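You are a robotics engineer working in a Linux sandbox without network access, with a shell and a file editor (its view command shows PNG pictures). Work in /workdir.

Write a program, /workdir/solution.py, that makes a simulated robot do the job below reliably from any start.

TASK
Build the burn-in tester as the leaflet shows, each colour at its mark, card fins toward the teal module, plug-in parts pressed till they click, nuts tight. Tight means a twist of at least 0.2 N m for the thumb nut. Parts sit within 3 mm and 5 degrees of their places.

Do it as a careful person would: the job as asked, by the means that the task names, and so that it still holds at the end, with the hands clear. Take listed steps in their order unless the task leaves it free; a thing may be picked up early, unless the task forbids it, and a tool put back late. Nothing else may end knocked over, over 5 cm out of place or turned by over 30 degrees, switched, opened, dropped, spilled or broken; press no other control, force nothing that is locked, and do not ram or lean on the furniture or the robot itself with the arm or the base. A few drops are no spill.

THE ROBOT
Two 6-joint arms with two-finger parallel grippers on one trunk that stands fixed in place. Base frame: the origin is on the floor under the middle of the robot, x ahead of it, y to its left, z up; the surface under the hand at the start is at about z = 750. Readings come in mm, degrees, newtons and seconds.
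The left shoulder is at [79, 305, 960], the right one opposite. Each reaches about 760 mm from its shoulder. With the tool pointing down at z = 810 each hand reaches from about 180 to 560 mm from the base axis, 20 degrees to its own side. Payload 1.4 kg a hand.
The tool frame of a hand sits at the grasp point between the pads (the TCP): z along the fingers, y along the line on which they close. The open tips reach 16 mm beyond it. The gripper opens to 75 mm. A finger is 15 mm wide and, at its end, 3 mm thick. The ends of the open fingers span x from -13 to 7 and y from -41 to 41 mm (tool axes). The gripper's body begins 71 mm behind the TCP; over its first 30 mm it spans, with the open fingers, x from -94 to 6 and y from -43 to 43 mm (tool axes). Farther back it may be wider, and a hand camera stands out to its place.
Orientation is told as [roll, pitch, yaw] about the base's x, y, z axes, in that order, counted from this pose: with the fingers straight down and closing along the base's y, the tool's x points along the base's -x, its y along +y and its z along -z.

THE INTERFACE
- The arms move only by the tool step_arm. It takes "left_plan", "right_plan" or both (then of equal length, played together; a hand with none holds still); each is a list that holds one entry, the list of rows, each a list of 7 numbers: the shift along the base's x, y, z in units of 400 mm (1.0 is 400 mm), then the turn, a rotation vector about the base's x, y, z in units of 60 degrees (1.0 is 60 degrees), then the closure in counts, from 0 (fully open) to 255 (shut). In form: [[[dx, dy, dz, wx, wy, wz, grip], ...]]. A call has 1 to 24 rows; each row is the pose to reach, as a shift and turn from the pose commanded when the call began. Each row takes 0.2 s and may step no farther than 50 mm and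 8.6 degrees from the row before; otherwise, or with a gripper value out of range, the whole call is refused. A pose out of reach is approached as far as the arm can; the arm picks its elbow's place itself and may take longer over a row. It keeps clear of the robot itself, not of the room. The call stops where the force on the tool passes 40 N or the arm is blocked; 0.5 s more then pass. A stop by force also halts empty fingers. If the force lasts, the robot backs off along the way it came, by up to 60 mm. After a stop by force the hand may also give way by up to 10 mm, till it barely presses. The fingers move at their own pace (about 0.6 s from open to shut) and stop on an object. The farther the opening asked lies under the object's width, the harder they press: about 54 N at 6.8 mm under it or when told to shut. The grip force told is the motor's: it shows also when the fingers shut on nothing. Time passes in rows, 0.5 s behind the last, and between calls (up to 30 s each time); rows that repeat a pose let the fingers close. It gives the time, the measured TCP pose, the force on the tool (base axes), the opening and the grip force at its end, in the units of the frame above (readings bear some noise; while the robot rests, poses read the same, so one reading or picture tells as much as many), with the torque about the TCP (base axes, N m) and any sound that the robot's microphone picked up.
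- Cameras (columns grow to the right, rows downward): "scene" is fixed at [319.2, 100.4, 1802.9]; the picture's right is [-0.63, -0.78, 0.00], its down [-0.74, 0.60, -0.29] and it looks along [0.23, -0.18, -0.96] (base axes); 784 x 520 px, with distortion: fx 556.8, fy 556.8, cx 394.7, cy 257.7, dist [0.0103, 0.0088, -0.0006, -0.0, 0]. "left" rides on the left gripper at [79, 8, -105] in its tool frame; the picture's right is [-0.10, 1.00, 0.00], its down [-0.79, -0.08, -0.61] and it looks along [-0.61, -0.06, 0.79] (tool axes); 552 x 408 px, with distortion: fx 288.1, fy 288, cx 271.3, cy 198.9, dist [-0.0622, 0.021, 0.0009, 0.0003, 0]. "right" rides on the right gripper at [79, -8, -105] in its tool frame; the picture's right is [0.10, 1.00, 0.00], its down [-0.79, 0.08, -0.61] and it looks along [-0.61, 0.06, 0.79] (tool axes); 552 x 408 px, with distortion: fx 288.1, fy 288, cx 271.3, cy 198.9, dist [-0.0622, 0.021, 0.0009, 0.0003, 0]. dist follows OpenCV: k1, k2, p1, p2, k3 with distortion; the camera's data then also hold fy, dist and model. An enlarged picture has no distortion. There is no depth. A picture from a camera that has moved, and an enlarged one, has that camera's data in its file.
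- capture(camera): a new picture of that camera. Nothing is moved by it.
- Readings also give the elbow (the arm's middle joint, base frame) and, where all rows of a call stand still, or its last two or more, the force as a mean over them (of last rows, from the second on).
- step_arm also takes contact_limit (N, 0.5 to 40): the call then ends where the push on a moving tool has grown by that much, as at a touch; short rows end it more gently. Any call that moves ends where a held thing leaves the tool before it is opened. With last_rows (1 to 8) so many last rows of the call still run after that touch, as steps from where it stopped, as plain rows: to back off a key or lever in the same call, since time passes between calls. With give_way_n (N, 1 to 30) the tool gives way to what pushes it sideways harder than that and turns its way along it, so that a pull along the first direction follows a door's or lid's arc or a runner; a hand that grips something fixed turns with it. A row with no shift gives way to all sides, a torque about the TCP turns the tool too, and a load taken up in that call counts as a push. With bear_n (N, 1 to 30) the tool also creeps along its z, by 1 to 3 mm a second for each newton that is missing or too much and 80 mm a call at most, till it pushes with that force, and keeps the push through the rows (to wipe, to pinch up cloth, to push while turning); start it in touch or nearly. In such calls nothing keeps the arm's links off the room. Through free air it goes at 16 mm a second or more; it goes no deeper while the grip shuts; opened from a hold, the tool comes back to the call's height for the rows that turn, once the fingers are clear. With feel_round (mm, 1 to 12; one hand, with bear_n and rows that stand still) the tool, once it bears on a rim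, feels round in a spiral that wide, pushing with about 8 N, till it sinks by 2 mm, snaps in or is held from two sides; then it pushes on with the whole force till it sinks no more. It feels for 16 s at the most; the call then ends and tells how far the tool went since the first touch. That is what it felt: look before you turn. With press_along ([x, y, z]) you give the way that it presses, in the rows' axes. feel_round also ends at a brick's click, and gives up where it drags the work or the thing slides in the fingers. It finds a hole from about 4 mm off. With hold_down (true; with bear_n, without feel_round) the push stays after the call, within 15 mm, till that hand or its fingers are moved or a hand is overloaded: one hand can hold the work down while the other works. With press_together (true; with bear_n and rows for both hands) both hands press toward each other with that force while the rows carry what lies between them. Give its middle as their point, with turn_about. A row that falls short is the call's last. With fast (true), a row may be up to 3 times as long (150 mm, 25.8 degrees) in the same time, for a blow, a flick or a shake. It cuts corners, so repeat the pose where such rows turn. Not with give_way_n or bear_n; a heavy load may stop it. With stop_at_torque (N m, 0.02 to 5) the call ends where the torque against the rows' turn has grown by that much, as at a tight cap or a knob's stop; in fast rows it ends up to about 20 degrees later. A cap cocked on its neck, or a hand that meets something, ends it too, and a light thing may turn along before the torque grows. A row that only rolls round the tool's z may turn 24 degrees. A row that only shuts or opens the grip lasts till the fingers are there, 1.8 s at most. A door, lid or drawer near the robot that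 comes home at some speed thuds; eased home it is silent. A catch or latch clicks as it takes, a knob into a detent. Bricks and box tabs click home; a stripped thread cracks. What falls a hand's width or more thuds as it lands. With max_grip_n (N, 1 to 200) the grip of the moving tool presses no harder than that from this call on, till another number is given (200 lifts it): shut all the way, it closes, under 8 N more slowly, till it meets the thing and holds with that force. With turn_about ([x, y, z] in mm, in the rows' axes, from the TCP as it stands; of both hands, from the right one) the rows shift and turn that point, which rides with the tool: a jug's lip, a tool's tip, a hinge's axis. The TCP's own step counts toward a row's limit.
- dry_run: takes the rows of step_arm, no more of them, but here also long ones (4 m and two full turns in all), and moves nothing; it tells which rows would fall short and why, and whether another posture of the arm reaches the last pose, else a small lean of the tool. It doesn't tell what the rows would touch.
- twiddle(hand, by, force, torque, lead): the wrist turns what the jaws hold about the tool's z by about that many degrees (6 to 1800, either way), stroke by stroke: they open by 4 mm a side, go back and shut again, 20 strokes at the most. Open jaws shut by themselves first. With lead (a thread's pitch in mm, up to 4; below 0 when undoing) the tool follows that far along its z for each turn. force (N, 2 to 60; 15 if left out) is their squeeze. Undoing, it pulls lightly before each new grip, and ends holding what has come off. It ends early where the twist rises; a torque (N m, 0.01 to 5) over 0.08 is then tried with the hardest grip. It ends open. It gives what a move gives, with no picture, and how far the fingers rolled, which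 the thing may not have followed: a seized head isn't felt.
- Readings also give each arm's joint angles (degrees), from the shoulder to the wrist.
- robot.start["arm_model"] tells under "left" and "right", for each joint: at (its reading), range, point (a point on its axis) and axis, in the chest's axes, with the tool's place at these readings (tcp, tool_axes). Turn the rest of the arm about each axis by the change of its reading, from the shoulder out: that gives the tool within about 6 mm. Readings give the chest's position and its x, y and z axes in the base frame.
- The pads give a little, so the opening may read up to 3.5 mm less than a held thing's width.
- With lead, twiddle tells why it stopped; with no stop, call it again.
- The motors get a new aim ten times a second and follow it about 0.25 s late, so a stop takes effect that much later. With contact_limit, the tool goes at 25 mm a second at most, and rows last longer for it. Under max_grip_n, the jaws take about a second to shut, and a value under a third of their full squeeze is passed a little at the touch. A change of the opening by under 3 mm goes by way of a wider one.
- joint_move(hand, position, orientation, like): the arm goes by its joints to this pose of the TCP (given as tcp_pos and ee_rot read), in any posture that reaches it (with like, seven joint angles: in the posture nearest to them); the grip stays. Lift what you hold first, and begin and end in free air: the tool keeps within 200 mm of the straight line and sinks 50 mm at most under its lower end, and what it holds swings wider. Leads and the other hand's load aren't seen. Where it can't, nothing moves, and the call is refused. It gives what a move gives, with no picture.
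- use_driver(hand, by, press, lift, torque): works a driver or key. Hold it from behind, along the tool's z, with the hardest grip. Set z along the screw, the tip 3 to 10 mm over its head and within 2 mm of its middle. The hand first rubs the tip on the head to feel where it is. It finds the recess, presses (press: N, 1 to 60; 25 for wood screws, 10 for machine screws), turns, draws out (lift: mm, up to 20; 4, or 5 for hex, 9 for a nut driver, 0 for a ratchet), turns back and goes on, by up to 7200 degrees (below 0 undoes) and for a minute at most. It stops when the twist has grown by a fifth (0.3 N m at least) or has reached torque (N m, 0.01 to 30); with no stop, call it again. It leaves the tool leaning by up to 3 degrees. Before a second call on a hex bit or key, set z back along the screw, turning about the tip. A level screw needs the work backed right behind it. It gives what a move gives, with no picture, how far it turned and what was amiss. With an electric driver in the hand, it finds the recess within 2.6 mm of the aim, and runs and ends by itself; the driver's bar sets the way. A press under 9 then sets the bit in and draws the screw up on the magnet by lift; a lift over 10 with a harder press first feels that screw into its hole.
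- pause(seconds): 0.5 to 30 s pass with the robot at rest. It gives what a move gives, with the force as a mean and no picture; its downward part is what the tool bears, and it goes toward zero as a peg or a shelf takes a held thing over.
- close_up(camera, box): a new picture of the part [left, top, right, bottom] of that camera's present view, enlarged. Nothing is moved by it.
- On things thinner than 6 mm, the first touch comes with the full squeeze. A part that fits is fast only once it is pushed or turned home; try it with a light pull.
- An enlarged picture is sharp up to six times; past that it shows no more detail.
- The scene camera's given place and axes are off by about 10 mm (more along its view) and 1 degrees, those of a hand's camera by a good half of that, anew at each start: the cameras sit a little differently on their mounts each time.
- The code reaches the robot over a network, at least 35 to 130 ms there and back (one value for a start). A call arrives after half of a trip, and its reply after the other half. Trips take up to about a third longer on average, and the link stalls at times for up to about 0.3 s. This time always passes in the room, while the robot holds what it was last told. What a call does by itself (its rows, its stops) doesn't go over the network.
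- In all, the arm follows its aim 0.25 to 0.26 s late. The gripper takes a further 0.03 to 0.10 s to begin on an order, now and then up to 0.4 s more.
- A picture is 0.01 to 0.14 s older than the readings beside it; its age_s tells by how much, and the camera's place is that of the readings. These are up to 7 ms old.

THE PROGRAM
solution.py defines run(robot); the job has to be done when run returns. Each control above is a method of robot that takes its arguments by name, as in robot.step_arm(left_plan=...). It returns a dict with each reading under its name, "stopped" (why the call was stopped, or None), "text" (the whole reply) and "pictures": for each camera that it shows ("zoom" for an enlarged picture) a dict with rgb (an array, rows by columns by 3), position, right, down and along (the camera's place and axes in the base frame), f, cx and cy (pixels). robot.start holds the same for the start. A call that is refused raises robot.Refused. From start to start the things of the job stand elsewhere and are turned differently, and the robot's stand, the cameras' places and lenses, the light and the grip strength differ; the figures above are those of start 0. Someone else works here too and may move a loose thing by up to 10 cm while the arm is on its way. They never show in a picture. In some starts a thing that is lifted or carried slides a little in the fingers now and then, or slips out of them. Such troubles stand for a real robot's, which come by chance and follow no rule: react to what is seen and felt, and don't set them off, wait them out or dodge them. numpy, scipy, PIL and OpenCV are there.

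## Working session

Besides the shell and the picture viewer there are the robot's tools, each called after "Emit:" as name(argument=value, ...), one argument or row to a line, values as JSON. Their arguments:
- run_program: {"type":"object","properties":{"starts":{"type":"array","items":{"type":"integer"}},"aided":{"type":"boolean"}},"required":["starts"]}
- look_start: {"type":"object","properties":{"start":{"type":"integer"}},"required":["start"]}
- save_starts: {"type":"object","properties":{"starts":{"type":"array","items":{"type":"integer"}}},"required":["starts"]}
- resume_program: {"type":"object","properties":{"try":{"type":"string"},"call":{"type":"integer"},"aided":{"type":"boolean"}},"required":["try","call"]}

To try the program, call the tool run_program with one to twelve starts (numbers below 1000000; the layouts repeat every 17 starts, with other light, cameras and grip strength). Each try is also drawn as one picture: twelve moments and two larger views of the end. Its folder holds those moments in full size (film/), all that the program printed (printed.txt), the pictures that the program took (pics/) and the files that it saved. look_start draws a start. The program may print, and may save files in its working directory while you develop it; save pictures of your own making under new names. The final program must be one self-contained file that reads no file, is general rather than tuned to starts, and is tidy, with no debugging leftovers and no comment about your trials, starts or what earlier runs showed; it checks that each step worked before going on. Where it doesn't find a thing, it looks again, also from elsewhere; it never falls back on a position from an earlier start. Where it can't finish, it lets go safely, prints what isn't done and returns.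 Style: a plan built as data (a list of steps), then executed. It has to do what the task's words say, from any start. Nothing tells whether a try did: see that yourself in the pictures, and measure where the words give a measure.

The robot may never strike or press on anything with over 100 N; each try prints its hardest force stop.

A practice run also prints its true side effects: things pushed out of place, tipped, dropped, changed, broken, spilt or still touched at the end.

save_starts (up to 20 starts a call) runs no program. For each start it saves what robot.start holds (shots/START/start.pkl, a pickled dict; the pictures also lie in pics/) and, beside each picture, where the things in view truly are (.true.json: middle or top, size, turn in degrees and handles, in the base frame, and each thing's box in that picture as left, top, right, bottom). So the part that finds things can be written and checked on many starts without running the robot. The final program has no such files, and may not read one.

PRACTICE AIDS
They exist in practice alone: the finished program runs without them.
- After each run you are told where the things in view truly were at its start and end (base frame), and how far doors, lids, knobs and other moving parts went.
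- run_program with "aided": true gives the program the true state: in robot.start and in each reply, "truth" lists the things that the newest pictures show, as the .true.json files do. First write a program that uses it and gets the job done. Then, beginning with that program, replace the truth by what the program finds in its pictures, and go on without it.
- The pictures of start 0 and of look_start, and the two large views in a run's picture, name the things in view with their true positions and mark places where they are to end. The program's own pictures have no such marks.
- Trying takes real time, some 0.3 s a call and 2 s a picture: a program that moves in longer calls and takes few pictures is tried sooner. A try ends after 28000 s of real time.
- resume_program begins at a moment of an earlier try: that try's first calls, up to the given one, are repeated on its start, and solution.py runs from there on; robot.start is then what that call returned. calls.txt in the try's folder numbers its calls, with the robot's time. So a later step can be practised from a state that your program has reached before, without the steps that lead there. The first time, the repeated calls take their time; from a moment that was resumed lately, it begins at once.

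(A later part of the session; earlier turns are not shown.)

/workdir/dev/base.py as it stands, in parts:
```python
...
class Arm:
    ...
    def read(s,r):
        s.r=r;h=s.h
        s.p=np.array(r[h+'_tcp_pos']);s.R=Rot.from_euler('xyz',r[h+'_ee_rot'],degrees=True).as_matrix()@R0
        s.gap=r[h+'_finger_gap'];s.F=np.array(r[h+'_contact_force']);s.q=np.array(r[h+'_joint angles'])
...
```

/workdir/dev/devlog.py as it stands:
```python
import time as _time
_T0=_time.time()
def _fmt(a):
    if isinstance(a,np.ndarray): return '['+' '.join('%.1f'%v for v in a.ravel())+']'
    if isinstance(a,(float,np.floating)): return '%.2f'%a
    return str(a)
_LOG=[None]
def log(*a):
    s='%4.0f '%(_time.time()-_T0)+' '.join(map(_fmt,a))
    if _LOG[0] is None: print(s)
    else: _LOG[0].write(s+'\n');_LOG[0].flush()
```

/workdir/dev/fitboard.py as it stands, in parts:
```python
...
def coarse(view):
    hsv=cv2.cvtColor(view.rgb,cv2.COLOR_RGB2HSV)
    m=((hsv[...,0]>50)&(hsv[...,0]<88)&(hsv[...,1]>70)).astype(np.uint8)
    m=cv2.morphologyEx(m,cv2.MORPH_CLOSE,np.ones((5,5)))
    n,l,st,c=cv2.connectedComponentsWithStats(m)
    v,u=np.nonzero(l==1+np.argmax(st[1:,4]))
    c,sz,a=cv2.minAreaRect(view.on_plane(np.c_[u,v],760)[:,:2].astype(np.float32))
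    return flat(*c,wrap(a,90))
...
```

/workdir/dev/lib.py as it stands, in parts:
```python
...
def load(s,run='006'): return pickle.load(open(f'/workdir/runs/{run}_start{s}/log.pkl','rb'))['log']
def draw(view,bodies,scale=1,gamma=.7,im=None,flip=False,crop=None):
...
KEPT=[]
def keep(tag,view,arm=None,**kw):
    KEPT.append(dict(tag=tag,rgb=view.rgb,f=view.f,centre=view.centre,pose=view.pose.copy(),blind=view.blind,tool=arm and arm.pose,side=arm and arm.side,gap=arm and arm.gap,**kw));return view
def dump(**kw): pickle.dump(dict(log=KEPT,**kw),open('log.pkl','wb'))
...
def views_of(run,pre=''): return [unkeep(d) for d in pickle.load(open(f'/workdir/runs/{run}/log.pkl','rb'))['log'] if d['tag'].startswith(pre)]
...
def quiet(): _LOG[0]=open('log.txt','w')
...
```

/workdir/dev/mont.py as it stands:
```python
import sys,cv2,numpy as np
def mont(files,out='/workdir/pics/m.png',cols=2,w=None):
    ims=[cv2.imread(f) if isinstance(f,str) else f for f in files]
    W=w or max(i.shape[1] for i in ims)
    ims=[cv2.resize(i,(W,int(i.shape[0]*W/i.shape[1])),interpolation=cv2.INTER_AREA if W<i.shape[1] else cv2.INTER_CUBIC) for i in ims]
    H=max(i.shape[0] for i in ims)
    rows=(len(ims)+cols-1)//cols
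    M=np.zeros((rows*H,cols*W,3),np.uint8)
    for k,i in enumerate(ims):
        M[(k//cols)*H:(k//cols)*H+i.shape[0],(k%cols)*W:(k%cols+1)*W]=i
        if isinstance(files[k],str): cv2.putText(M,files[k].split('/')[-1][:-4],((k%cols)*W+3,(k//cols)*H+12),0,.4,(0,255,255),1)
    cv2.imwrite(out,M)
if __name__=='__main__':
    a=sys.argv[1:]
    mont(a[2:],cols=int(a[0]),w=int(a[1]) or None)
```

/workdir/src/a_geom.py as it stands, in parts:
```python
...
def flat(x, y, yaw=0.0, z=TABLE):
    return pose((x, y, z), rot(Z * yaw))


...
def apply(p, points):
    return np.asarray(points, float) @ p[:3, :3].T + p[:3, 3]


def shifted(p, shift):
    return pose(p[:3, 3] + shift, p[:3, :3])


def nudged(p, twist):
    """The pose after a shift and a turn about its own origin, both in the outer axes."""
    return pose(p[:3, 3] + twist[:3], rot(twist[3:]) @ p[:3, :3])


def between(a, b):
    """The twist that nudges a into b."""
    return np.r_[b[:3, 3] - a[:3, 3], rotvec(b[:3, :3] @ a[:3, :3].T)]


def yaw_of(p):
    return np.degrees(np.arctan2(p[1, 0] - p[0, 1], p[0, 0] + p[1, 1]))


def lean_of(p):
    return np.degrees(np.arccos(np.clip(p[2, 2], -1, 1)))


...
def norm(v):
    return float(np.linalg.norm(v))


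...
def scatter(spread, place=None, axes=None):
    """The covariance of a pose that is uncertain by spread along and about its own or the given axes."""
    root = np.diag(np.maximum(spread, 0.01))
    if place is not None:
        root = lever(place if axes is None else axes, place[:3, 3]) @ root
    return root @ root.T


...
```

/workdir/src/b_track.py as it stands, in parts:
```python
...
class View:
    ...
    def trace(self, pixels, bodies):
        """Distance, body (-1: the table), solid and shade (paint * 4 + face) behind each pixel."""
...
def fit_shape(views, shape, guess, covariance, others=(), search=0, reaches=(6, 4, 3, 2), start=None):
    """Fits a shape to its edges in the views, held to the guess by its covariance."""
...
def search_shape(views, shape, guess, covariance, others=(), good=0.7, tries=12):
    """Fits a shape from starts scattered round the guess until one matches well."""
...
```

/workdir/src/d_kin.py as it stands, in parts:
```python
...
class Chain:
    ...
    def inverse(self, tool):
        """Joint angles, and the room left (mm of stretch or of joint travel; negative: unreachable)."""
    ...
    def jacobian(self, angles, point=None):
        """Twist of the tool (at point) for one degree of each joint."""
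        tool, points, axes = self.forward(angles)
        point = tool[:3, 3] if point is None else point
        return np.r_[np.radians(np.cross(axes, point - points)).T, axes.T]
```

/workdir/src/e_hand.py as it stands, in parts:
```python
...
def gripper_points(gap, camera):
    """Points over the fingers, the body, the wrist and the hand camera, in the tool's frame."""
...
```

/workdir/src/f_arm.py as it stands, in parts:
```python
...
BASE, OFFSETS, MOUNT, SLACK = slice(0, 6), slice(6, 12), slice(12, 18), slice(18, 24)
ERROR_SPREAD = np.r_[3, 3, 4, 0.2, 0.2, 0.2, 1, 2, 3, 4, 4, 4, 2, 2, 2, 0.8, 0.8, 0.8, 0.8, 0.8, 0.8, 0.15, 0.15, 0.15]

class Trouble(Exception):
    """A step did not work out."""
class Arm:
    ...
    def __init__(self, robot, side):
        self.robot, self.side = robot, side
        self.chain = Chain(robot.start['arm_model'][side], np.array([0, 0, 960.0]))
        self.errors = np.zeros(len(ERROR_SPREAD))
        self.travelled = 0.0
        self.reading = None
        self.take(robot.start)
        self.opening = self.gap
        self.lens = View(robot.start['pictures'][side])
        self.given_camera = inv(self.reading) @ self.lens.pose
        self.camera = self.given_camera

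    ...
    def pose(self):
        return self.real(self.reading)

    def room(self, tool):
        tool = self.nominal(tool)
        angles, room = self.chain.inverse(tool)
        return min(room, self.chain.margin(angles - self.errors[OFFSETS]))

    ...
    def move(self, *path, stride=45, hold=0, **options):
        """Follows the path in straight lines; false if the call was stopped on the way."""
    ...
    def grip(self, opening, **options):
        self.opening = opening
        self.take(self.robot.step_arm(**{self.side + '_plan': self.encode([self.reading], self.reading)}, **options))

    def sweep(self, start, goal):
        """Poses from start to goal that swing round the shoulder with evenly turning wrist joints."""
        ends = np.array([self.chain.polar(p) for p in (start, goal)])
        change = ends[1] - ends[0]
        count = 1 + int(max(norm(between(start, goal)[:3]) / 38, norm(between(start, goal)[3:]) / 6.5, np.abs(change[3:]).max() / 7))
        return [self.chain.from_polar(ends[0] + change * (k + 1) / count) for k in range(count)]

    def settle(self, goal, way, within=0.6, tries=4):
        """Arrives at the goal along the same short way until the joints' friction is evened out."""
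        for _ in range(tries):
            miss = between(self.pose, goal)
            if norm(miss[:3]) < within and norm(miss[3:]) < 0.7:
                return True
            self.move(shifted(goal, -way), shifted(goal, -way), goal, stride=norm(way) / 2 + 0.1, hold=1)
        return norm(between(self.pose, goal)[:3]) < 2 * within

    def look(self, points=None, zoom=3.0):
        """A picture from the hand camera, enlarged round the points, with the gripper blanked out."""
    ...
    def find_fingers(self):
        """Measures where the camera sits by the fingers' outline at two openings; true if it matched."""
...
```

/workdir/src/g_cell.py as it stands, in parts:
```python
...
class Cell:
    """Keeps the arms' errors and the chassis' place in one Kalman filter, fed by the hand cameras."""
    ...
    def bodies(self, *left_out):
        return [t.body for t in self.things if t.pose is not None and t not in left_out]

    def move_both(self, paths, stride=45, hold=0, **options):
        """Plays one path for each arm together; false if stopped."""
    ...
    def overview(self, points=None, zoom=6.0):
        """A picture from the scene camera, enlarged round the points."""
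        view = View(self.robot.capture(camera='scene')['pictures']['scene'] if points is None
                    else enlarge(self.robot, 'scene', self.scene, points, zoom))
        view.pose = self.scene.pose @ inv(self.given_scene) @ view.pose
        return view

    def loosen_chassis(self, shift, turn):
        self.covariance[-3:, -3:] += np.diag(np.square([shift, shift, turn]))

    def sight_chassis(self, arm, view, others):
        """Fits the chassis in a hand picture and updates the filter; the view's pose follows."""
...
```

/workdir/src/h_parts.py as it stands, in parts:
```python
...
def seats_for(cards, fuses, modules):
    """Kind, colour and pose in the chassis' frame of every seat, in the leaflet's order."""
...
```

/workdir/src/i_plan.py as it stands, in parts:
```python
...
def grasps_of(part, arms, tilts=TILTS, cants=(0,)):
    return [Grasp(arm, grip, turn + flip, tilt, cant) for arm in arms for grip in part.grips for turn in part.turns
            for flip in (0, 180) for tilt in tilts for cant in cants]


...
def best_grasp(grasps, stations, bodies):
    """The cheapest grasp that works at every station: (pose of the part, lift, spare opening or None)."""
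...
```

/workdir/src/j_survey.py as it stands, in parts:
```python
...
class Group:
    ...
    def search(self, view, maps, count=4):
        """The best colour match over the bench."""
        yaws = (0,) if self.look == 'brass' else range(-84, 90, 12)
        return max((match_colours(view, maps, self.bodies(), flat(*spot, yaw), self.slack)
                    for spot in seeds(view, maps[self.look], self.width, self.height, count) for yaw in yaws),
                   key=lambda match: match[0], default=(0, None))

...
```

```bash
cd /workdir; mkdir -p old; mv dev/{base,cal1,cal2,cal3,cal4,e1,e2,e3,e4,fing,fing2,fitboard2,kin,rect,st1,t1,t2,t3,tri,v1,v2,v3}.py dev/cal1.pkl old/ 2>/dev/null
cat > dev/h.py <<'EOF'
from lib import *
import lib,os,re
class Proxy:
    """counts calls, writes every call to trace.txt"""
    def __init__(s,robot,n=0): s.r=robot;s.n=n;s.start=robot.start;s.Refused=robot.Refused;s.f=open('trace.txt','w');s.last=robot.start;s.truth=robot.start.get('truth')
    def __getattr__(s,name):
        if name.startswith('__'): raise AttributeError(name)
        def call(**kw):
            s.n+=1
            o={k:(v if not k.endswith('_plan') else '%d rows to %s'%(len(v[0]),np.round(np.array(v[0][-1])*(400,400,400,60,60,60,1),1).tolist())) for k,v in kw.items()}
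            try: r=getattr(s.r,name)(**kw)
            except Exception as e: s.f.write('%d %s %s REFUSED %s\n'%(s.n,name,o,e));s.f.flush();raise
            t=' | '.join(l for l in r.get('text','').split('\n') if not re.match(r'(left_|right_|chest|time|truth)',l) and 'centre' not in l)
            h='left' if 'left_plan' in kw or kw.get('hand')=='left' else 'right'
            if h+'_tcp_pos' in r and name not in('capture','close_up'): t='t%.1f %s %s F%s T%s g%s/%s '%(r['time'],r[h+'_tcp_pos'],r[h+'_ee_rot'],r[h+'_contact_force'],r[h+'_torque'],r[h+'_finger_gap'],r[h+'_finger_force'])+t;s.last=r
            else: t=''
            if r.get('truth'): s.truth=r['truth']
            s.f.write('%d %s %s -> %s\n'%(s.n,name,o,t[:700]));s.f.flush();return r
        return call
    def __reduce__(s): return (int,(s.n,))
def checkpoint(c,name):
    pickle.dump(c,open('ck_%s.pkl'%name,'wb'));log('CHECKPOINT',name,c.robot.n)
def restore(robot,run,name):
    c=pickle.load(open('/workdir/runs/%s/ck_%s.pkl'%(run,name),'rb'));c.robot=Proxy(robot,c.robot)
    for a in c.arms.values(): a.robot=c.robot
    return c
def from_truth(c,truth):
    H,P=c.holders,c.parts
    name={'retaining bar':'retaining bar','fan cartridge':'fan','plug-in relay':'relay','power module':'grey module','network module':'teal module'}
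    for t in truth:
        n=name.get(t['name']) or t['name'].split()[0]+' '+t['name'].split()[-1]
        q=[p for p in P if p.name==n and p.pose is None]
        if q: q[0].pose=flat(*t['centre'][:2],t['yaw']+90,t['foot_top_z'][0])
    K=lambda k:[p for p in P if p.kind==k and p.pose is not None]
    def mid(ps): return flat(*np.mean([p.pose[:2,3] for p in ps],0),yaw_of(ps[0].pose))
    H[0].pose=mid(K('card'));H[1].pose=mid(K('fan'));H[3].pose=mid(K('bar'));H[2].pose=mid([p for p in K('fuse') if p.paint=='purple'])@pose((0,18,0))
    fs=[p for p in P if p.kind=='fuse']
    for k,col in enumerate(('orange','purple','orange','orange','purple')):
        p=[f for f in fs if f.paint==col][0];fs.remove(p);p.pose=H[2].pose@pose((0,72-36*k,4))
EOF
python3 - <<'EOF'
import re
s=open('/workdir/src/f_arm.py').read()
s=s.replace("""        self.opening = self.gap
        self.lens""","""        self.opening, self.held, self.in_hand = self.gap, None, None
        self.lens""")
s=s.replace("""    def settle(self""","""    def raised(self, tool):
        \"\"\"The pose lifted till the hand and what it holds clear everything on the bench.\"\"\"
        points = gripper_points(max(self.opening, self.gap), self.camera)
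        if self.held:
            points = np.r_[points, apply(self.in_hand, self.held.shape.corners)]
        return shifted(tool, Z * max(0.0, SAFE_HEIGHT - apply(tool, points)[:, 2].min()))

    def travel(self, goal):
        \"\"\"Up, across and down to the goal.\"\"\"
        start, end = self.raised(self.pose), self.raised(goal)
        if not self.move(start, *map(self.raised, self.sweep(start, end)), end, goal):
            raise Trouble(f'the {self.side} arm was stopped on its way')

    def settle(self""")
s=s.replace("ERROR_SPREAD = np","SAFE_HEIGHT = TABLE + 122\nERROR_SPREAD = np",1)
open('/workdir/src/f_arm.py','w').write(s)
EOF
cat > dev/x0.py <<'EOF'
from h import *
from fitboard import coarse
def reachable(a,p,yaw,tilt=0,room=15):
    while tilt<60 and a.room(pose(p,aim(yaw,tilt)))<room: tilt+=2
    return pose(p,aim(yaw,tilt))
def begin(robot,sides=('right','left')):
    c=Cell(Proxy(robot));A=c.arms
    c.move_both({s:A[s].sweep(A[s].pose,PARKED[s]) for s in A})
    v=c.overview();g=coarse(v);from_truth(c,c.robot.truth);v=c.overview(apply(g,c.chassis.shape.corners))
    f=fit_shape([v],c.chassis.shape,coarse(v),scatter((10,10,20,2,2,3)),search=12,reaches=(8,6,4,3,2))
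    c.chassis.pose=flat(*f.pose[:2,3],yaw_of(f.pose));B=c.chassis.pose
    for s in sides:
        a=A[s];k=1 if s=='left' else -1
        for i,(d,yaw,tilt) in enumerate((((-190,k*110,140),-k*35,5),((-130,k*20,130),k*10,25),((-70,k*130,150),-k*60,25))):
            a.travel(reachable(a,apply(B,d),yaw,tilt))
            if i==0: a.find_fingers()
            c.sight_chassis(a,a.look(),[])
        a.travel(PARKED[s])
    c.scene.pose=c.chassis.pose@inv(f.pose)@c.scene.pose
    log('chassis',between(flat(0,0),c.chassis.pose))
    return c
def pull(c,goal):
    A=c.arms;B=c.chassis.pose;G={}
    for s,(x,y) in zip(('left','right'),POSTS):
        a=A[s];G[s]=reachable(a,apply(B,(x,y,68)),-10*np.sign(y),30,12);log(s,'tilt',180-lean_of(G[s]));a.opening=40
        a.travel(G[s]@pose((0,0,-45)));c.sight_chassis(a,a.look(),[])
    B0=B;B=c.chassis.pose
    for s in G: G[s]=B@inv(B0)@G[s]
    c.move_both({s:[G[s]] for s in G},stride=15);c.move_both({s:[G[s]] for s in G})
    for s in G: log('at post',between(A[s].pose,G[s]));A[s].opening=0
    c.move_both({s:[A[s].pose] for s in G});log('gaps',A['left'].gap,A['right'].gap)
    tw=between(B,goal);n=int(norm(tw[:3])/12)+1
    ok=c.move_both({s:[nudged(B,tw*(k+1)/n)@inv(B)@G[s] for k in range(n)] for s in G})
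    for s in G: log('pulled',ok,between(A[s].pose,goal@inv(B)@G[s]),A[s].force);A[s].opening=40
    c.move_both({s:[A[s].pose] for s in G})
    c.move_both({s:[A[s].pose@pose((0,0,-50))] for s in G})
    c.chassis.pose=goal;c.loosen_chassis(8,2)
    for s in G: c.sight_chassis(A[s],A[s].look(),[])
    log('chassis',between(goal,c.chassis.pose))
    for s in G: A[s].travel(PARKED[s])
def zone(thing,margin): return apply(thing.pose,thing.shape.middle+CUBE*((thing.shape.high-thing.shape.low)/2+margin))
def pick(c,p,g):
    a=g.arm;a.opening=g.opening;a.travel(p.pose@g.pose@pose(-Z*STANDOFF))
    v=keep('pick '+p.name,a.look(zone(p,15)),a)
    f=search_shape([v],p.shape,p.pose,scatter((4,4,1.5,1,1,3)),c.bodies(p));v.d=KEPT[-1];v.d['bodies']=[(p.shape,f.pose)]
    log('pick',p.name,a.side,g.tilt,g.width,f.share,f.count,between(p.pose,f.pose))
    fix=f.pose@inv(p.pose)
    for q in c.things:
        if p.holder and q is not p and (q is p.holder or getattr(q,'holder',None) is p.holder and q.seat is None): q.pose=fix@q.pose
    p.pose=f.pose;G=p.pose@g.pose
    a.move(G@pose(-Z*STANDOFF),G@pose(-Z*30),stride=15);log(' near',between(a.pose,G@pose(-Z*30)))
    a.move(G,stride=12,hold=1);log(' at',between(a.pose,G),a.force)
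    a.grip(0);log(' gap',a.gap,between(a.pose,G))
    e=between(inv(g.pose),inv(a.pose)@p.pose)*(1,0,1,0,1,0)
    a.held,a.in_hand=p,nudged(inv(g.pose),e);p.pose=None
    a.move(shifted(a.pose,Z*25),stride=8);log(' lifted',a.gap,a.force)
def hover(c,a,seat,up,first=False):
    p=a.held;goal=lambda:shifted(c.chassis.pose@seat@inv(a.in_hand),Z*up)
    if first: a.travel(goal())
    else: a.move(goal(),stride=8,hold=1)
    pts=np.r_[apply(a.pose@a.in_hand,p.shape.corners),apply(c.chassis.pose@seat,CUBE*(45,45,5))]
    v=a.look(pts,2.2)
    f=search_shape([v],p.shape,a.pose@a.in_hand,scatter((1.5,.4,1.5,.7,3,.7),a.pose@a.in_hand,a.pose@pose(PAD)),c.bodies())
    new=inv(a.pose)@f.pose;log(' in hand',f.share,f.count,between(a.in_hand,new));a.in_hand=new
    c.sight_chassis(a,v,c.bodies(c.chassis)+[(p.shape,f.pose)])
    keep('hover '+p.name,v,a,bodies=[(p.shape,a.pose@a.in_hand),c.chassis.body])
    log(' off',off(c,a,seat))
def off(c,a,seat): return between(seat,inv(c.chassis.pose)@a.pose@a.in_hand)
def choose(c,kind,paint,seat):
    A=list(c.arms.values());goal=c.chassis.pose@seat
    p=[p for p in c.parts if p.kind==kind and p.paint==paint and p.seat is None][0]
    g,cost=best_grasp(grasps_of(p,A),[(p.pose,25,None),(goal,p.entry+25,5)],c.bodies(p))
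    return p,g
def say(a): return a.robot.last['text'].split('\n')[0][:150] if 0 else ' | '.join(l for l in a.text.split('\n') if not re.match(r'(left_|right_|chest|time|truth)',l) and 'centre' not in l)[:260]
SEATS=seats_for(CARD_PAINTS,FUSE_PAINTS,MODULE_PAINTS)
EOF
cat > solution.py <<'EOF'
import sys;sys.path.insert(0,'/workdir/dev')
from x0 import *
def run(robot):
    quiet()
    c=begin(robot);A=c.arms;B=c.chassis.pose
    pull(c,flat(400,-40));checkpoint(c,'pulled')
    try:
      for k in (1,3):
        kind,paint,seat=SEATS[k];p,g=choose(c,kind,paint,seat);a=g.arm
        pick(c,p,g);hover(c,a,seat,p.entry+22,True);hover(c,a,seat,p.entry+8);checkpoint(c,'hover%d'%k)
        goal=c.chassis.pose@seat@inv(a.in_hand)
        a.settle(shifted(goal,Z*(p.entry+2)),-Z*6);log('settled',off(c,a,seat),a.force)
        for i in range(6):
            a.move(shifted(a.pose,-Z*3),hold=1);log('down',off(c,a,seat),a.force,say(a))
        a.move(a.pose,hold=10,bear_n=25,press_along=[0,0,-1]);log('bear',off(c,a,seat),a.force,say(a))
        a.grip(g.width+10);log('open',off(c,a,seat),a.force);a.held=None;p.pose=c.chassis.pose@seat;p.seat=seat
        a.move(a.pose@pose(-Z*STANDOFF),stride=15);v=a.look(zone(p,30),2.2);c.sight_chassis(a,v,c.bodies(c.chassis));p.pose=c.chassis.pose@seat
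        f=search_shape([v],p.shape,p.pose,scatter((1,1,2,2,2,2)),c.bodies(p));log('seated',f.share,between(p.pose,f.pose));keep('seated',v,a,bodies=[p.body,c.chassis.body])
        log([(t['name'],t['centre'],t['tilt']) for t in c.robot.truth if t['name'][-5:]==p.name[-5:]])
    finally: dump()
EOF
```

```text
(no output)
```

Emit:
run_program(
  starts=[0],
  aided=true,
)

```text
start 0: the program ran to its end; ended at 132 s after 85 calls; force stops 2, the hardest at 40 N; side effects: none; picture: runs/009_start0/film.png
truly, at the start (base frame, mm): retaining bar middle [696.0, -336.0, 766.0], turned -83.0 degrees; fan cartridge middle [590.0, 283.0, 784.0], turned -56.0 degrees; fan cartridge middle [643.0, 203.0, 784.0], turned -56.0 degrees; plug-in relay middle [554.0, -280.0, 767.0], turned -127.0 degrees; plug-in relay middle [562.0, -387.0, 767.0], turned -125.0 degrees; power module middle [614.0, -304.0, 763.0], turned -98.0 degrees; network module middle [619.0, -240.0, 763.0], turned -76.0 degrees; red computer card middle [474.0, 170.0, 786.0], turned -90.0 degrees; yellow computer card middle [473.0, 106.0, 786.0], turned -90.0 degrees; green computer card middle [474.0, 234.0, 786.0], turned -90.0 degrees; white computer card middle [473.0, 138.0, 786.0], turned -90.0 degrees; orange computer card middle [474.0, 202.0, 786.0], turned -90.0 degrees; purple blade fuse middle [479.0, -288.0, 764.0], turned -109.0 degrees; orange blade fuse middle [491.0, -254.0, 764.0], turned -109.0 degrees; orange blade fuse middle [467.0, -322.0, 764.0], turned -109.0 degrees; purple blade fuse middle [444.0, -391.0, 764.0], turned -109.0 degrees
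truly, at the end (base frame, mm): retaining bar middle [696.0, -336.0, 766.0], turned -83.0 degrees; fan cartridge middle [590.0, 283.0, 784.0], turned -56.0 degrees; fan cartridge middle [643.0, 203.0, 784.0], turned -56.0 degrees; plug-in relay middle [479.0, -149.0, 781.0], turned -91.0 degrees; plug-in relay middle [562.0, -387.0, 767.0], turned -125.0 degrees; power module middle [614.0, -304.0, 763.0], turned -98.0 degrees; network module middle [374.0, -148.0, 776.0], turned -91.0 degrees; red computer card middle [474.0, 170.0, 786.0], turned -90.0 degrees; yellow computer card middle [473.0, 106.0, 786.0], turned -90.0 degrees; green computer card middle [474.0, 234.0, 786.0], turned -90.0 degrees; white computer card middle [473.0, 138.0, 786.0], turned -90.0 degrees; orange computer card middle [474.0, 202.0, 786.0], turned -90.0 degrees; purple blade fuse middle [479.0, -288.0, 764.0], turned -109.0 degrees; orange blade fuse middle [491.0, -254.0, 764.0], turned -109.0 degrees; orange blade fuse middle [467.0, -322.0, 764.0], turned -109.0 degrees; thumb nut middle [768.0, -102.0, 757.0], turned -93.0 degrees
```

```bash
cd /workdir; cat runs/009_start0/log.txt; sed -n '42,66p' runs/009_start0/trace.txt | cut -c1-420
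```

```text
  22 right fingers 0.76 [-1.2 -0.9 1.0 -0.2 0.6 0.1]
  27 right chassis 0.89 579 [13.9 5.5 8.9 1.7 -1.4 -2.8] [38.4 32.5 34.3 4.3 5.3 4.5]
  35 right chassis 0.79 682 [1.6 2.5 0.5 0.4 -0.3 0.2] [3.4 5.0 2.9 1.0 0.8 0.4]
  49 right chassis 0.93 681 [4.4 -1.3 0.1 0.0 -0.5 -0.1] [2.4 4.0 1.7 0.5 0.6 0.2]
  69 left fingers 0.87 [-6.8 0.3 1.7 0.2 0.5 0.1]
  73 left chassis 0.95 634 [8.8 -0.5 10.0 -2.6 -1.3 3.2] [33.1 31.8 35.7 4.6 5.1 4.3]
  85 left chassis 0.79 632 [1.2 -1.4 1.9 -0.2 -0.3 0.0] [3.2 3.6 2.9 0.8 0.8 0.3]
  93 left chassis 0.95 694 [4.8 2.8 -0.1 -0.2 -0.4 0.0] [2.2 3.2 1.5 0.4 0.5 0.2]
  98 chassis [614.5 -50.9 0.0 0.0 0.0 -0.0]
  98 left tilt 38.00
 111 left chassis 0.91 472 [2.9 -1.1 -0.4 0.0 -0.1 0.2] [1.6 1.6 1.2 0.2 0.2 0.2]
 111 right tilt 30.00
 119 right chassis 0.89 501 [2.0 0.0 0.1 -0.1 -0.2 -0.2] [1.3 1.6 1.3 0.2 0.2 0.2]
 126 at post [-0.4 0.4 -1.3 -0.1 -0.2 0.0]
 126 at post [0.2 -0.7 1.9 -0.0 -0.1 0.2]
 128 gaps 10.40 10.40
 138 pulled True [-10.8 2.6 -1.3 0.4 1.8 0.8] [6.2 -3.5 -0.7]
 138 pulled True [-10.7 -0.2 1.3 -0.6 1.8 -0.0] [1.4 0.2 0.0]
 147 left chassis 0.90 486 [12.0 -1.8 0.3 -0.1 0.1 -0.6] [8.2 8.3 1.9 0.2 0.2 2.0]
 150 right chassis 0.85 493 [2.5 0.7 1.4 0.0 0.1 -0.2] [2.5 2.5 1.6 0.2 0.2 0.3]
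 150 chassis [11.0 -2.9 0.0 0.0 0.0 -0.8]
 162 CHECKPOINT pulled 39
 173 pick teal module right 24 30 0.78 104 [-7.4 -2.3 -1.3 0.2 -3.6 -0.2]
 175  near [1.7 -1.7 -0.5 -0.1 0.1 -0.3]
 176  at [1.7 -0.7 0.7 -0.1 -0.3 0.1] [-8.6 -0.9 1.2]
 178  gap 29.10 [0.1 -0.5 -0.0 -0.2 -0.2 0.0]
 180  lifted 29.10 [-0.6 0.2 -2.2]
 192  in hand 0.86 42 [-0.6 0.0 -3.3 -0.4 2.1 0.4]
 193 right chassis 0.86 377 [0.5 -1.7 -0.8 -0.3 0.0 -0.3] [1.3 1.2 1.1 0.2 0.2 0.2]
 193  off [2.0 1.8 40.3 0.6 1.2 -0.0]
 204  in hand 0.72 53 [-0.2 -0.1 0.9 0.3 0.5 0.1]
 204 right chassis 0.91 331 [-1.0 1.1 0.4 -0.1 0.0 0.0] [0.8 0.7 0.7 0.2 0.2 0.1]
 204  off [1.9 -1.9 12.1 -0.6 0.7 -0.7]
 204 CHECKPOINT hover1 49
 212 settled [0.5 0.1 7.9 -0.1 -0.2 -0.0] [-0.2 1.0 0.0]
 214 down [0.2 -0.1 6.3 -0.1 -0.4 0.0] [-0.2 0.3 1.6] right joints allow a turn about the tool's z of: [90.0, -150.0]
 220 down [0.8 -0.8 4.8 -0.1 -0.3 -0.0] [-5.4 -2.5 4.0] right joints allow a turn about the tool's z of: [90.0, -150.0]
 223 down [1.1 -0.3 3.4 -0.2 -0.4 0.1] [-3.4 -1.9 6.7] right joints allow a turn about the tool's z of: [90.0, -150.0]
 225 down [1.2 -0.6 3.0 -0.2 -0.4 0.1] [-3.6 -0.9 7.8] right joints allow a turn about the tool's z of: [90.0, -150.0]
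 228 down [1.3 -0.7 2.3 -0.2 -0.4 0.2] [-2.9 -1.2 10.0] right joints allow a turn about the tool's z of: [90.0, -150.0]
 230 down [1.2 -0.5 0.3 -0.3 -0.3 0.1] [-4.3 -1.6 10.0] right joints allow a turn about the tool's z of: [90.0, -150.0] | heard: snap
 242 bear [1.3 -0.5 -1.9 -0.4 -0.4 0.2] [-10.8 -5.0 26.5] right joints allow a turn about the tool's z of: [90.0, -150.0]
 244 open [3.5 1.0 -2.8 -0.2 -1.0 0.2] [0.6 -1.3 0.4]
 253 right chassis 0.95 464 [-0.2 0.3 0.6 0.1 0.0 0.1] [0.9 0.9 0.9 0.2 0.2 0.2]
 253 seated 0.99 [0.5 -0.1 0.8 -0.4 1.2 0.4]
 253 [('power module', [614.0, -304.0, 763.0], 0), ('network module', [375.0, -148.0, 776.0], 0)]
 261 pick relay right 12 28 0.86 110 [-9.1 -2.3 -1.4 2.1 3.2 -0.4]
 262  near [-0.2 -1.3 -2.2 0.0 0.1 0.1]
 264  at [0.1 -0.1 1.0 0.1 0.1 0.2] [-0.5 1.4 1.3]
 270  gap 27.20 [0.1 -0.2 1.0 -0.0 0.1 0.2]
 273  lifted 27.20 [0.0 0.1 -0.5]
 283  in hand 1.00 57 [-2.1 0.0 -0.6 -0.0 -3.5 0.3]
 283 right chassis 0.88 423 [0.7 -0.9 -0.7 -0.1 0.3 0.1] [1.2 1.1 1.0 0.2 0.2 0.2]
 283  off [4.0 -0.1 39.9 0.8 -4.0 -0.5]
 295  in hand 1.00 61 [-0.9 -0.1 -1.0 -0.0 -8.1 -0.2]
 296 right chassis 0.80 206 [-0.2 0.1 -0.2 -0.2 0.1 0.1] [0.8 0.7 0.8 0.1 0.1 0.1]
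 296  off [1.3 0.5 13.2 0.1 -8.2 0.4]
 296 CHECKPOINT hover3 71
 317 settled [-1.7 -1.1 6.0 -0.1 0.4 -0.2] [4.3 1.6 0.5]
 320 down [-1.6 -1.0 5.7 -0.1 0.4 -0.2] [5.4 2.2 2.9] right joints allow a turn about the tool's z of: [100.0, -140.0] | stops so far: 1, the hardest at 40 N
 322 down [-1.5 -1.0 5.5 -0.1 0.4 -0.2] [5.0 1.7 3.8] right joints allow a turn about the tool's z of: [100.0, -140.0] | stops so far: 1, the hardest at 40 N
 325 down [-1.4 -1.1 5.6 0.0 0.0 -0.2] [4.2 1.0 3.8] right joints allow a turn about the tool's z of: [100.0, -140.0] | stops so far: 1, the hardest at 40 N
 332 down [-1.4 -1.0 5.3 0.0 0.0 -0.2] [0.0 -0.1 3.9] right joints allow a turn about the tool's z of: [100.0, -140.0] | stops so far: 1, the hardest at 40 N
 334 down [-1.1 -1.1 5.0 0.0 -0.1 -0.2] [2.7 1.7 6.3] right joints allow a turn about the tool's z of: [100.0, -140.0] | stops so far: 1, the hardest at 40 N
 337 down [-0.9 -0.8 4.8 0.1 -0.1 -0.2] [3.5 0.7 7.9] right joints allow a turn about the tool's z of: [100.0, -140.0] | stops so far: 1, the hardest at 40 N
 343 bear [1.3 -0.6 -2.2 0.3 -0.6 -0.2] [-5.4 -1.8 20.6] right joints allow a turn about the tool's z of: [100.0, -140.0] | heard: snap | stops so far: 1, the hardest at 40 N
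 345 open [4.4 0.5 -9.1 0.3 -1.4 -0.1] [1.2 1.3 0.9]
 357 right chassis 0.86 329 [-0.9 0.4 0.5 -0.0 0.1 0.1] [1.0 0.9 0.9 0.2 0.2 0.2]
 357 seated 0.99 [1.0 0.0 1.0 0.3 2.1 0.1]
 357 [('plug-in relay', [479.0, -149.0, 781.0], 5), ('plug-in relay', [562.0, -387.0, 767.0], 0)]
42 step_arm {'right_plan': '3 rows to [-2.4, 0.1, -26.8, 0.3, -3.6, -0.4, 98.6]'} -> t73.3 [600.4, -243.6, 802.5] [1.3, -29.9, 11.3] F[-5.0, -0.1, 0.6] T[-0.03, 0.05, 0.0] g46.5/0.1 right joints allow a turn about the tool's z of: [120.0, -110.0]
43 step_arm {'right_plan': '4 rows to [15.3, 1.2, -27.1, -0.1, 0.1, -0.3, 98.6]'} -> t74.7 [614.0, -241.7, 774.6] [1.4, -29.5, 10.9] F[-8.6, -0.9, 1.2] T[0.01, -0.01, 0.05] g46.5/0.1 right joints allow a turn about the tool's z of: [120.0, -110.0]
44 step_arm {'right_plan': '1 rows to [0.0, 0.0, 0.0, 0.0, 0.0, 0.0, 255.0]'} -> t75.7 [615.6, -241.9, 775.4] [1.5, -29.7, 10.9] F[-2.0, -0.1, -0.1] T[-0.04, 0.02, 0.03] g29.1/54.0 right joints allow a turn about the tool's z of: [120.0, -110.0]
45 step_arm {'right_plan': '4 rows to [-0.0, -0.0, 25.0, -0.0, -0.0, -0.0, 255.0]'} -> t77.1 [611.2, -242.3, 789.5] [1.7, -28.6, 10.8] F[-0.6, 0.2, -2.2] T[0.02, -0.04, 0.01] g29.1/53.7 right joints allow a turn about the tool's z of: [120.0, -110.0]
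46 step_arm {'right_plan': '13 rows to [-242.1, 101.0, 27.3, 1.4, 3.4, -14.5, 255.0]'} -> t80.3 [371.0, -140.8, 826.1] [3.4, -26.2, -4.4] F[1.1, 1.1, 2.1] T[-0.03, 0.08, 0.02] g29.1/53.7 right joints allow a turn about the tool's z of: [90.0, -150.0]
47 close_up {'camera': 'right', 'box': [130, 5, 431, 227]} -> 
48 step_arm {'right_plan': '5 rows to [-2.5, -1.5, -26.9, -0.6, -1.2, -0.0, 255.0]'} -> t82.8 [369.1, -142.6, 799.2] [2.6, -27.1, -4.5] F[4.3, 2.1, -1.3] T[0.04, 0.12, 0.11] g29.1/53.9 right joints allow a turn about the tool's z of: [90.0, -160.0]
49 close_up {'camera': 'right', 'box': [154, 48, 405, 233]} -> 
50 step_arm {'right_plan': '6 rows to [-2.2, 1.7, -4.4, 0.5, -0.8, 0.7, 255.0]'} -> t85.3 [369.1, -140.2, 794.9] [3.3, -28.3, -4.4] F[-0.4, 0.6, -0.1] T[0.04, 0.02, -0.02] g29.1/53.7 right joints allow a turn about the tool's z of: [90.0, -150.0]
51 step_arm {'right_plan': '6 rows to [-1.9, -1.0, -0.6, -0.1, 0.4, 0.3, 255.0]'} -> t87.1 [367.6, -141.0, 794.6] [3.0, -28.1, -4.0] F[-0.2, 1.0, 0.0] T[0.0, 0.0, -0.02] g29.1/53.5 right joints allow a turn about the tool's z of: [90.0, -150.0]
52 step_arm {'right_plan': '2 rows to [-0.0, 0.0, -3.0, 0.0, -0.0, 0.0, 255.0]'} -> t88.1 [367.2, -141.2, 793.1] [3.0, -28.3, -4.0] F[-0.2, 0.3, 1.6] T[0.04, 0.11, -0.02] g29.1/54.5 right joints allow a turn about the tool's z of: [90.0, -150.0]
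53 step_arm {'right_plan': '2 rows to [-0.0, 0.0, -3.0, 0.0, -0.0, 0.0, 255.0]'} -> t89.2 [367.9, -142.0, 791.6] [3.0, -28.2, -4.0] F[-5.4, -2.5, 4.0] T[0.0, -0.08, -0.11] g29.1/53.8 right joints allow a turn about the tool's z of: [90.0, -150.0]
54 step_arm {'right_plan': '2 rows to [-0.0, 0.0, -3.0, 0.0, -0.0, 0.0, 255.0]'} -> t90.2 [368.1, -141.4, 790.2] [2.9, -28.3, -3.9] F[-3.4, -1.9, 6.7] T[0.04, -0.03, -0.02] g29.1/53.8 right joints allow a turn about the tool's z of: [90.0, -150.0]
55 step_arm {'right_plan': '2 rows to [-0.0, 0.0, -3.0, 0.0, -0.0, 0.0, 255.0]'} -> t91.2 [368.2, -141.7, 789.8] [2.9, -28.3, -3.9] F[-3.6, -0.9, 7.8] T[-0.03, 0.06, -0.07] g29.1/54.1 right joints allow a turn about the tool's z of: [90.0, -150.0]
56 step_arm {'right_plan': '2 rows to [-0.0, 0.0, -3.0, 0.0, -0.0, 0.0, 255.0]'} -> t92.2 [368.3, -141.8, 789.1] [2.9, -28.3, -3.8] F[-2.9, -1.2, 10.0] T[-0.07, 0.09, -0.09] g29.1/54.0 right joints allow a turn about the tool's z of: [90.0, -150.0]
57 step_arm {'right_plan': '2 rows to [-0.0, 0.0, -3.0, 0.0, -0.0, 0.0, 255.0]'} -> t93.2 [368.3, -141.6, 787.1] [2.8, -28.2, -3.8] F[-4.3, -1.6, 10.0] T[-0.15, 0.1, -0.03] g29.1/54.0 right joints allow a turn about the tool's z of: [90.0, -150.0] | heard: snap
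58 step_arm {'right_plan': '11 rows to [0.0, 0.0, 0.0, -0.0, -0.0, 0.0, 255.0]', 'bear_n': 25, 'press_along': [0, 0, -1]} -> t96.0 [368.3, -141.6, 784.9] [2.7, -28.3, -3.7] F[-10.8, -5.0, 26.5] T[0.14, 0.11, -0.04] g29.1/53.9 right joints allow a turn about the tool's z of: [90.0, -150.0]
59 step_arm {'right_plan': '1 rows to [0.0, 0.0, 0.0, 0.0, 0.0, 0.0, 119.0]'} -> t96.9 [370.3, -140.2, 784.0] [3.0, -28.9, -3.8] F[0.6, -1.3, 0.4] T[-0.01, 0.0, 0.02] g40.1/0.1 right joints allow a turn about the tool's z of: [90.0, -150.0] | stops so far: 1, the hardest at 40 N | stopped in row 1 (right hand): the force on the tool passed its limit at 40 N (the readings are from after the stop); the commanded pose i
60 step_arm {'right_plan': '4 rows to [-25.6, 0.9, 48.5, 0.1, 0.1, -0.0, 119.0]'} -> t98.3 [346.5, -138.4, 830.0] [3.2, -28.9, -3.7] F[2.4, 2.3, -0.6] T[0.07, -0.05, 0.0] g40.1/0.1 right joints allow a turn about the tool's z of: [80.0, -160.0] | stops so far: 1, the hardest at 40 N
61 close_up {'camera': 'right', 'box': [109, 0, 429, 236]} -> 
62 step_arm {'right_plan': '12 rows to [206.5, -131.5, 5.1, 5.8, 15.1, -36.3, 105.4]'} -> t102.0 [551.9, -271.3, 837.6] [3.0, -13.3, -40.2] F[3.4, 1.8, 1.3] T[-0.01, 0.11, 0.04] g44.1/0.0 right joints allow a turn about the tool's z of: [70.0, -160.0] | stops so far: 1, the hardest at 40 N
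63 close_up {'camera': 'right', 'box': [184, 60, 368, 196]} -> 
64 step_arm {'right_plan': '3 rows to [-0.7, -6.2, -28.7, 2.2, 3.5, -0.3, 105.4]'} -> t103.4 [551.8, -276.3, 811.3] [2.5, -9.3, -40.4] F[-7.6, 0.4, 0.6] T[-0.04, -0.01, -0.05] g44.1/0.0 right joints allow a turn about the tool's z of: [70.0, -160.0] | stops so far: 1, the hardest at 40 N
65 step_arm {'right_plan': '4 rows to [3.1, -4.1, -31.9, -0.0, 0.1, 0.1, 105.4]'} -> t104.8 [554.8, -280.3, 778.4] [2.4, -9.3, -40.5] F[-0.5, 1.4, 1.3] T[0.02, 0.01, -0.05] g44.1/0.0 right joints allow a turn about the tool's z of: [70.0, -160.0] | stops so far: 1, the hardest at 40 N
66 step_arm {'right_plan': '1 rows to [0.0, 0.0, 0.0, 0.0, 0.0, 0.0, 255.0]'} -> t105.8 [554.8, -280.2, 778.5] [2.5, -9.3, -40.5] F[-0.4, 0.3, 1.5] T[-0.05, 0.08, -0.03] g27.2/54.0 right joints allow a turn about the tool's z of: [70.0, -160.0] | stops so far: 1, the hardest at 40 N
```

```bash
cd /workdir; sed -i "s/if not re.match(r'(left_|right_|chest|time|truth)',l)/if not re.match(r'(left_|right_|chest|time|truth|left joints|right joints|stops so far)',l)/" dev/h.py dev/x0.py; grep -E '^(59|83|84) ' runs/009_start0/trace.txt | cut -c150-900; cd dev; cat > show.py <<'EOF'
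from h import *
run=sys.argv[1];pre=sys.argv[2] if len(sys.argv)>2 else '';sel=eval('np.s_['+sys.argv[3]+']') if len(sys.argv)>3 else np.s_[:]
V=[v for v in views_of(run) if re.search(pre,v.tag)][sel];ims=[]
for v in V:
    im=draw(v,v.d.get('bodies',[]),flip=True);cv2.putText(im,v.tag,(3,14),0,.5,(0,255,255),1);ims.append(im)
mont(ims,cols=min(3,len(ims)) if len(ims)!=4 else 2,w=520 if len(ims)>4 or len(ims)==3 else 700)
EOF
python3 show.py 009_start0
```

```text
-0.01, 0.0, 0.02] g40.1/0.1 right joints allow a turn about the tool's z of: [90.0, -150.0] | stops so far: 1, the hardest at 40 N | stopped in row 1 (right hand): the force on the tool passed its limit at 40 N (the readings are from after the stop); the commanded pose is now the measured one
0.01, 0.02, 0.0] g41.0/0.0 right joints allow a turn about the tool's z of: [90.0, -140.0] | stops so far: 2, the hardest at 40 N | stopped in row 1 (right hand): the force on the tool passed its limit at 40 N (the readings are from after the stop); the commanded pose is now the measured one
 T[-0.01, -0.04, -0.03] g38.2/0.1 right joints allow a turn about the tool's z of: [90.0, -140.0] | stops so far: 2, the hardest at 40 N
```

View /workdir/pics/m.png

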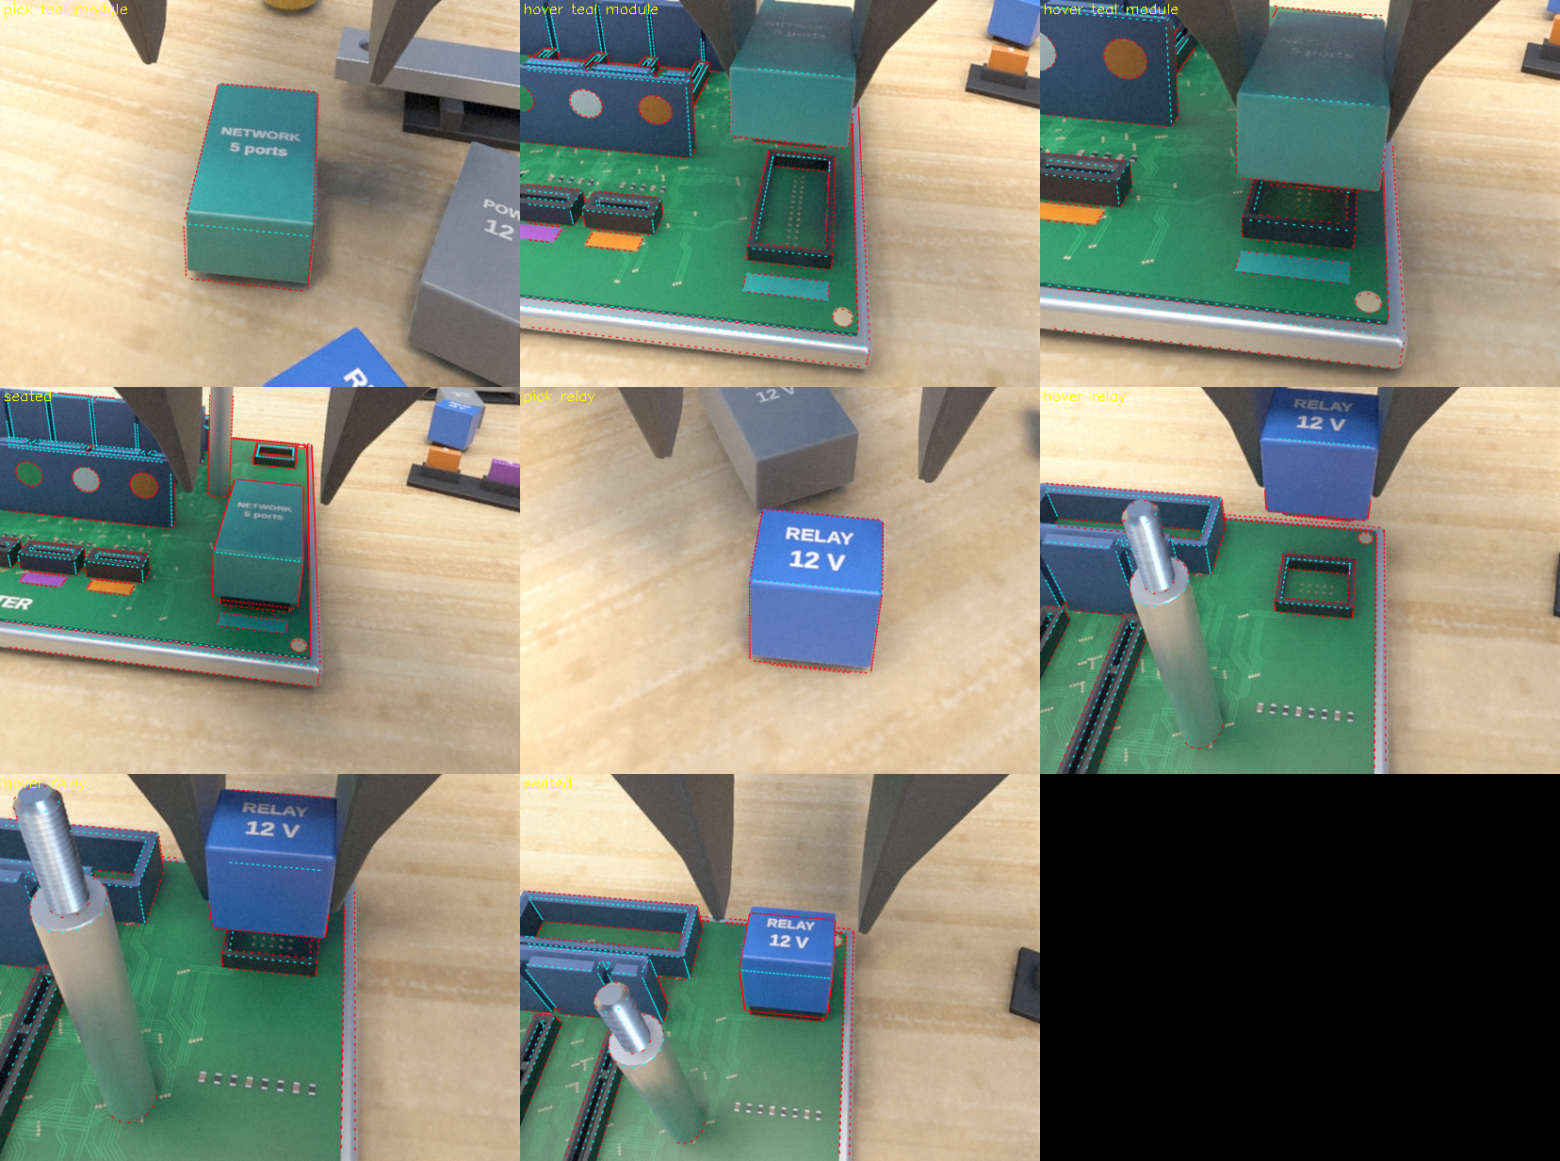

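```bash
cd /workdir/dev; cat > stiff.py <<'EOF'
from h import *
st=pickle.load(open('/workdir/shots/0/start.pkl','rb'))
class R: start=st
c=Cell(R)
def parse(run):
    out=[]
    for l in open(f'/workdir/runs/{run}/trace.txt'):
        m=re.match(r"(\d+) step_arm \{'(left|right)_plan': '(\d+) rows to (\[.*?\])'(.*?)\} -> t[\d.]+ (\[.*?\]) (\[.*?\]) F(\[.*?\]) T(\[.*?\])(.*)",l)
        if m: out.append(dict(n=int(m[1]),side=m[2],cmd=np.array(eval(m[4]))[:6],opt=m[5],p=pose(eval(m[6]),Rotation.from_euler('xyz',eval(m[7]),degrees=True).as_matrix()@DOWN),w=np.r_[eval(m[8]),np.array(eval(m[9]))*1000],rest=m[10]))
    return out
if __name__=='__main__':
  A=[];B=[]
  for run in sys.argv[1:]:
    D=parse(run)
    for a,b in zip(D,D[1:]):
        if b['n']-a['n']>2 or b['opt'] or 'stopped' in b['rest'] or a['side']!=b['side'] or norm(between(a['p'],b['p'])[:3])>12: continue
        ch=c.arms[b['side']].chain;J=ch.jacobian(ch.inverse(b['p'])[0]);Jr=J.copy();Jr[3:]=np.radians(J[3:])
        dq=np.linalg.solve(J,b['cmd']-between(a['p'],b['p']));A.append(dq);B.append(-Jr.T@(b['w']-a['w'])*180/np.pi/1000)
  A=np.array(A);B=np.array(B);print(len(A))
  for j in range(6): k=(A[:,j]@B[:,j])/(A[:,j]@A[:,j]);print(j,'K Nm/deg %.3f'%k,'Nm/rad %.0f'%(k*57.3),'corr %.2f'%np.corrcoef(A[:,j],B[:,j])[0,1],'rms dq %.2f'%A[:,j].std())
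EOF
python3 stiff.py 009_start0
```

```text
24
0 K Nm/deg 0.523 Nm/rad 30 corr 0.20 rms dq 0.08
1 K Nm/deg 0.494 Nm/rad 28 corr 0.00 rms dq 0.27
2 K Nm/deg 0.417 Nm/rad 24 corr 0.01 rms dq 0.27
3 K Nm/deg 0.056 Nm/rad 3 corr 0.14 rms dq 0.32
4 K Nm/deg -0.284 Nm/rad -16 corr -0.36 rms dq 0.11
5 K Nm/deg 0.176 Nm/rad 10 corr 0.31 rms dq 0.09
```

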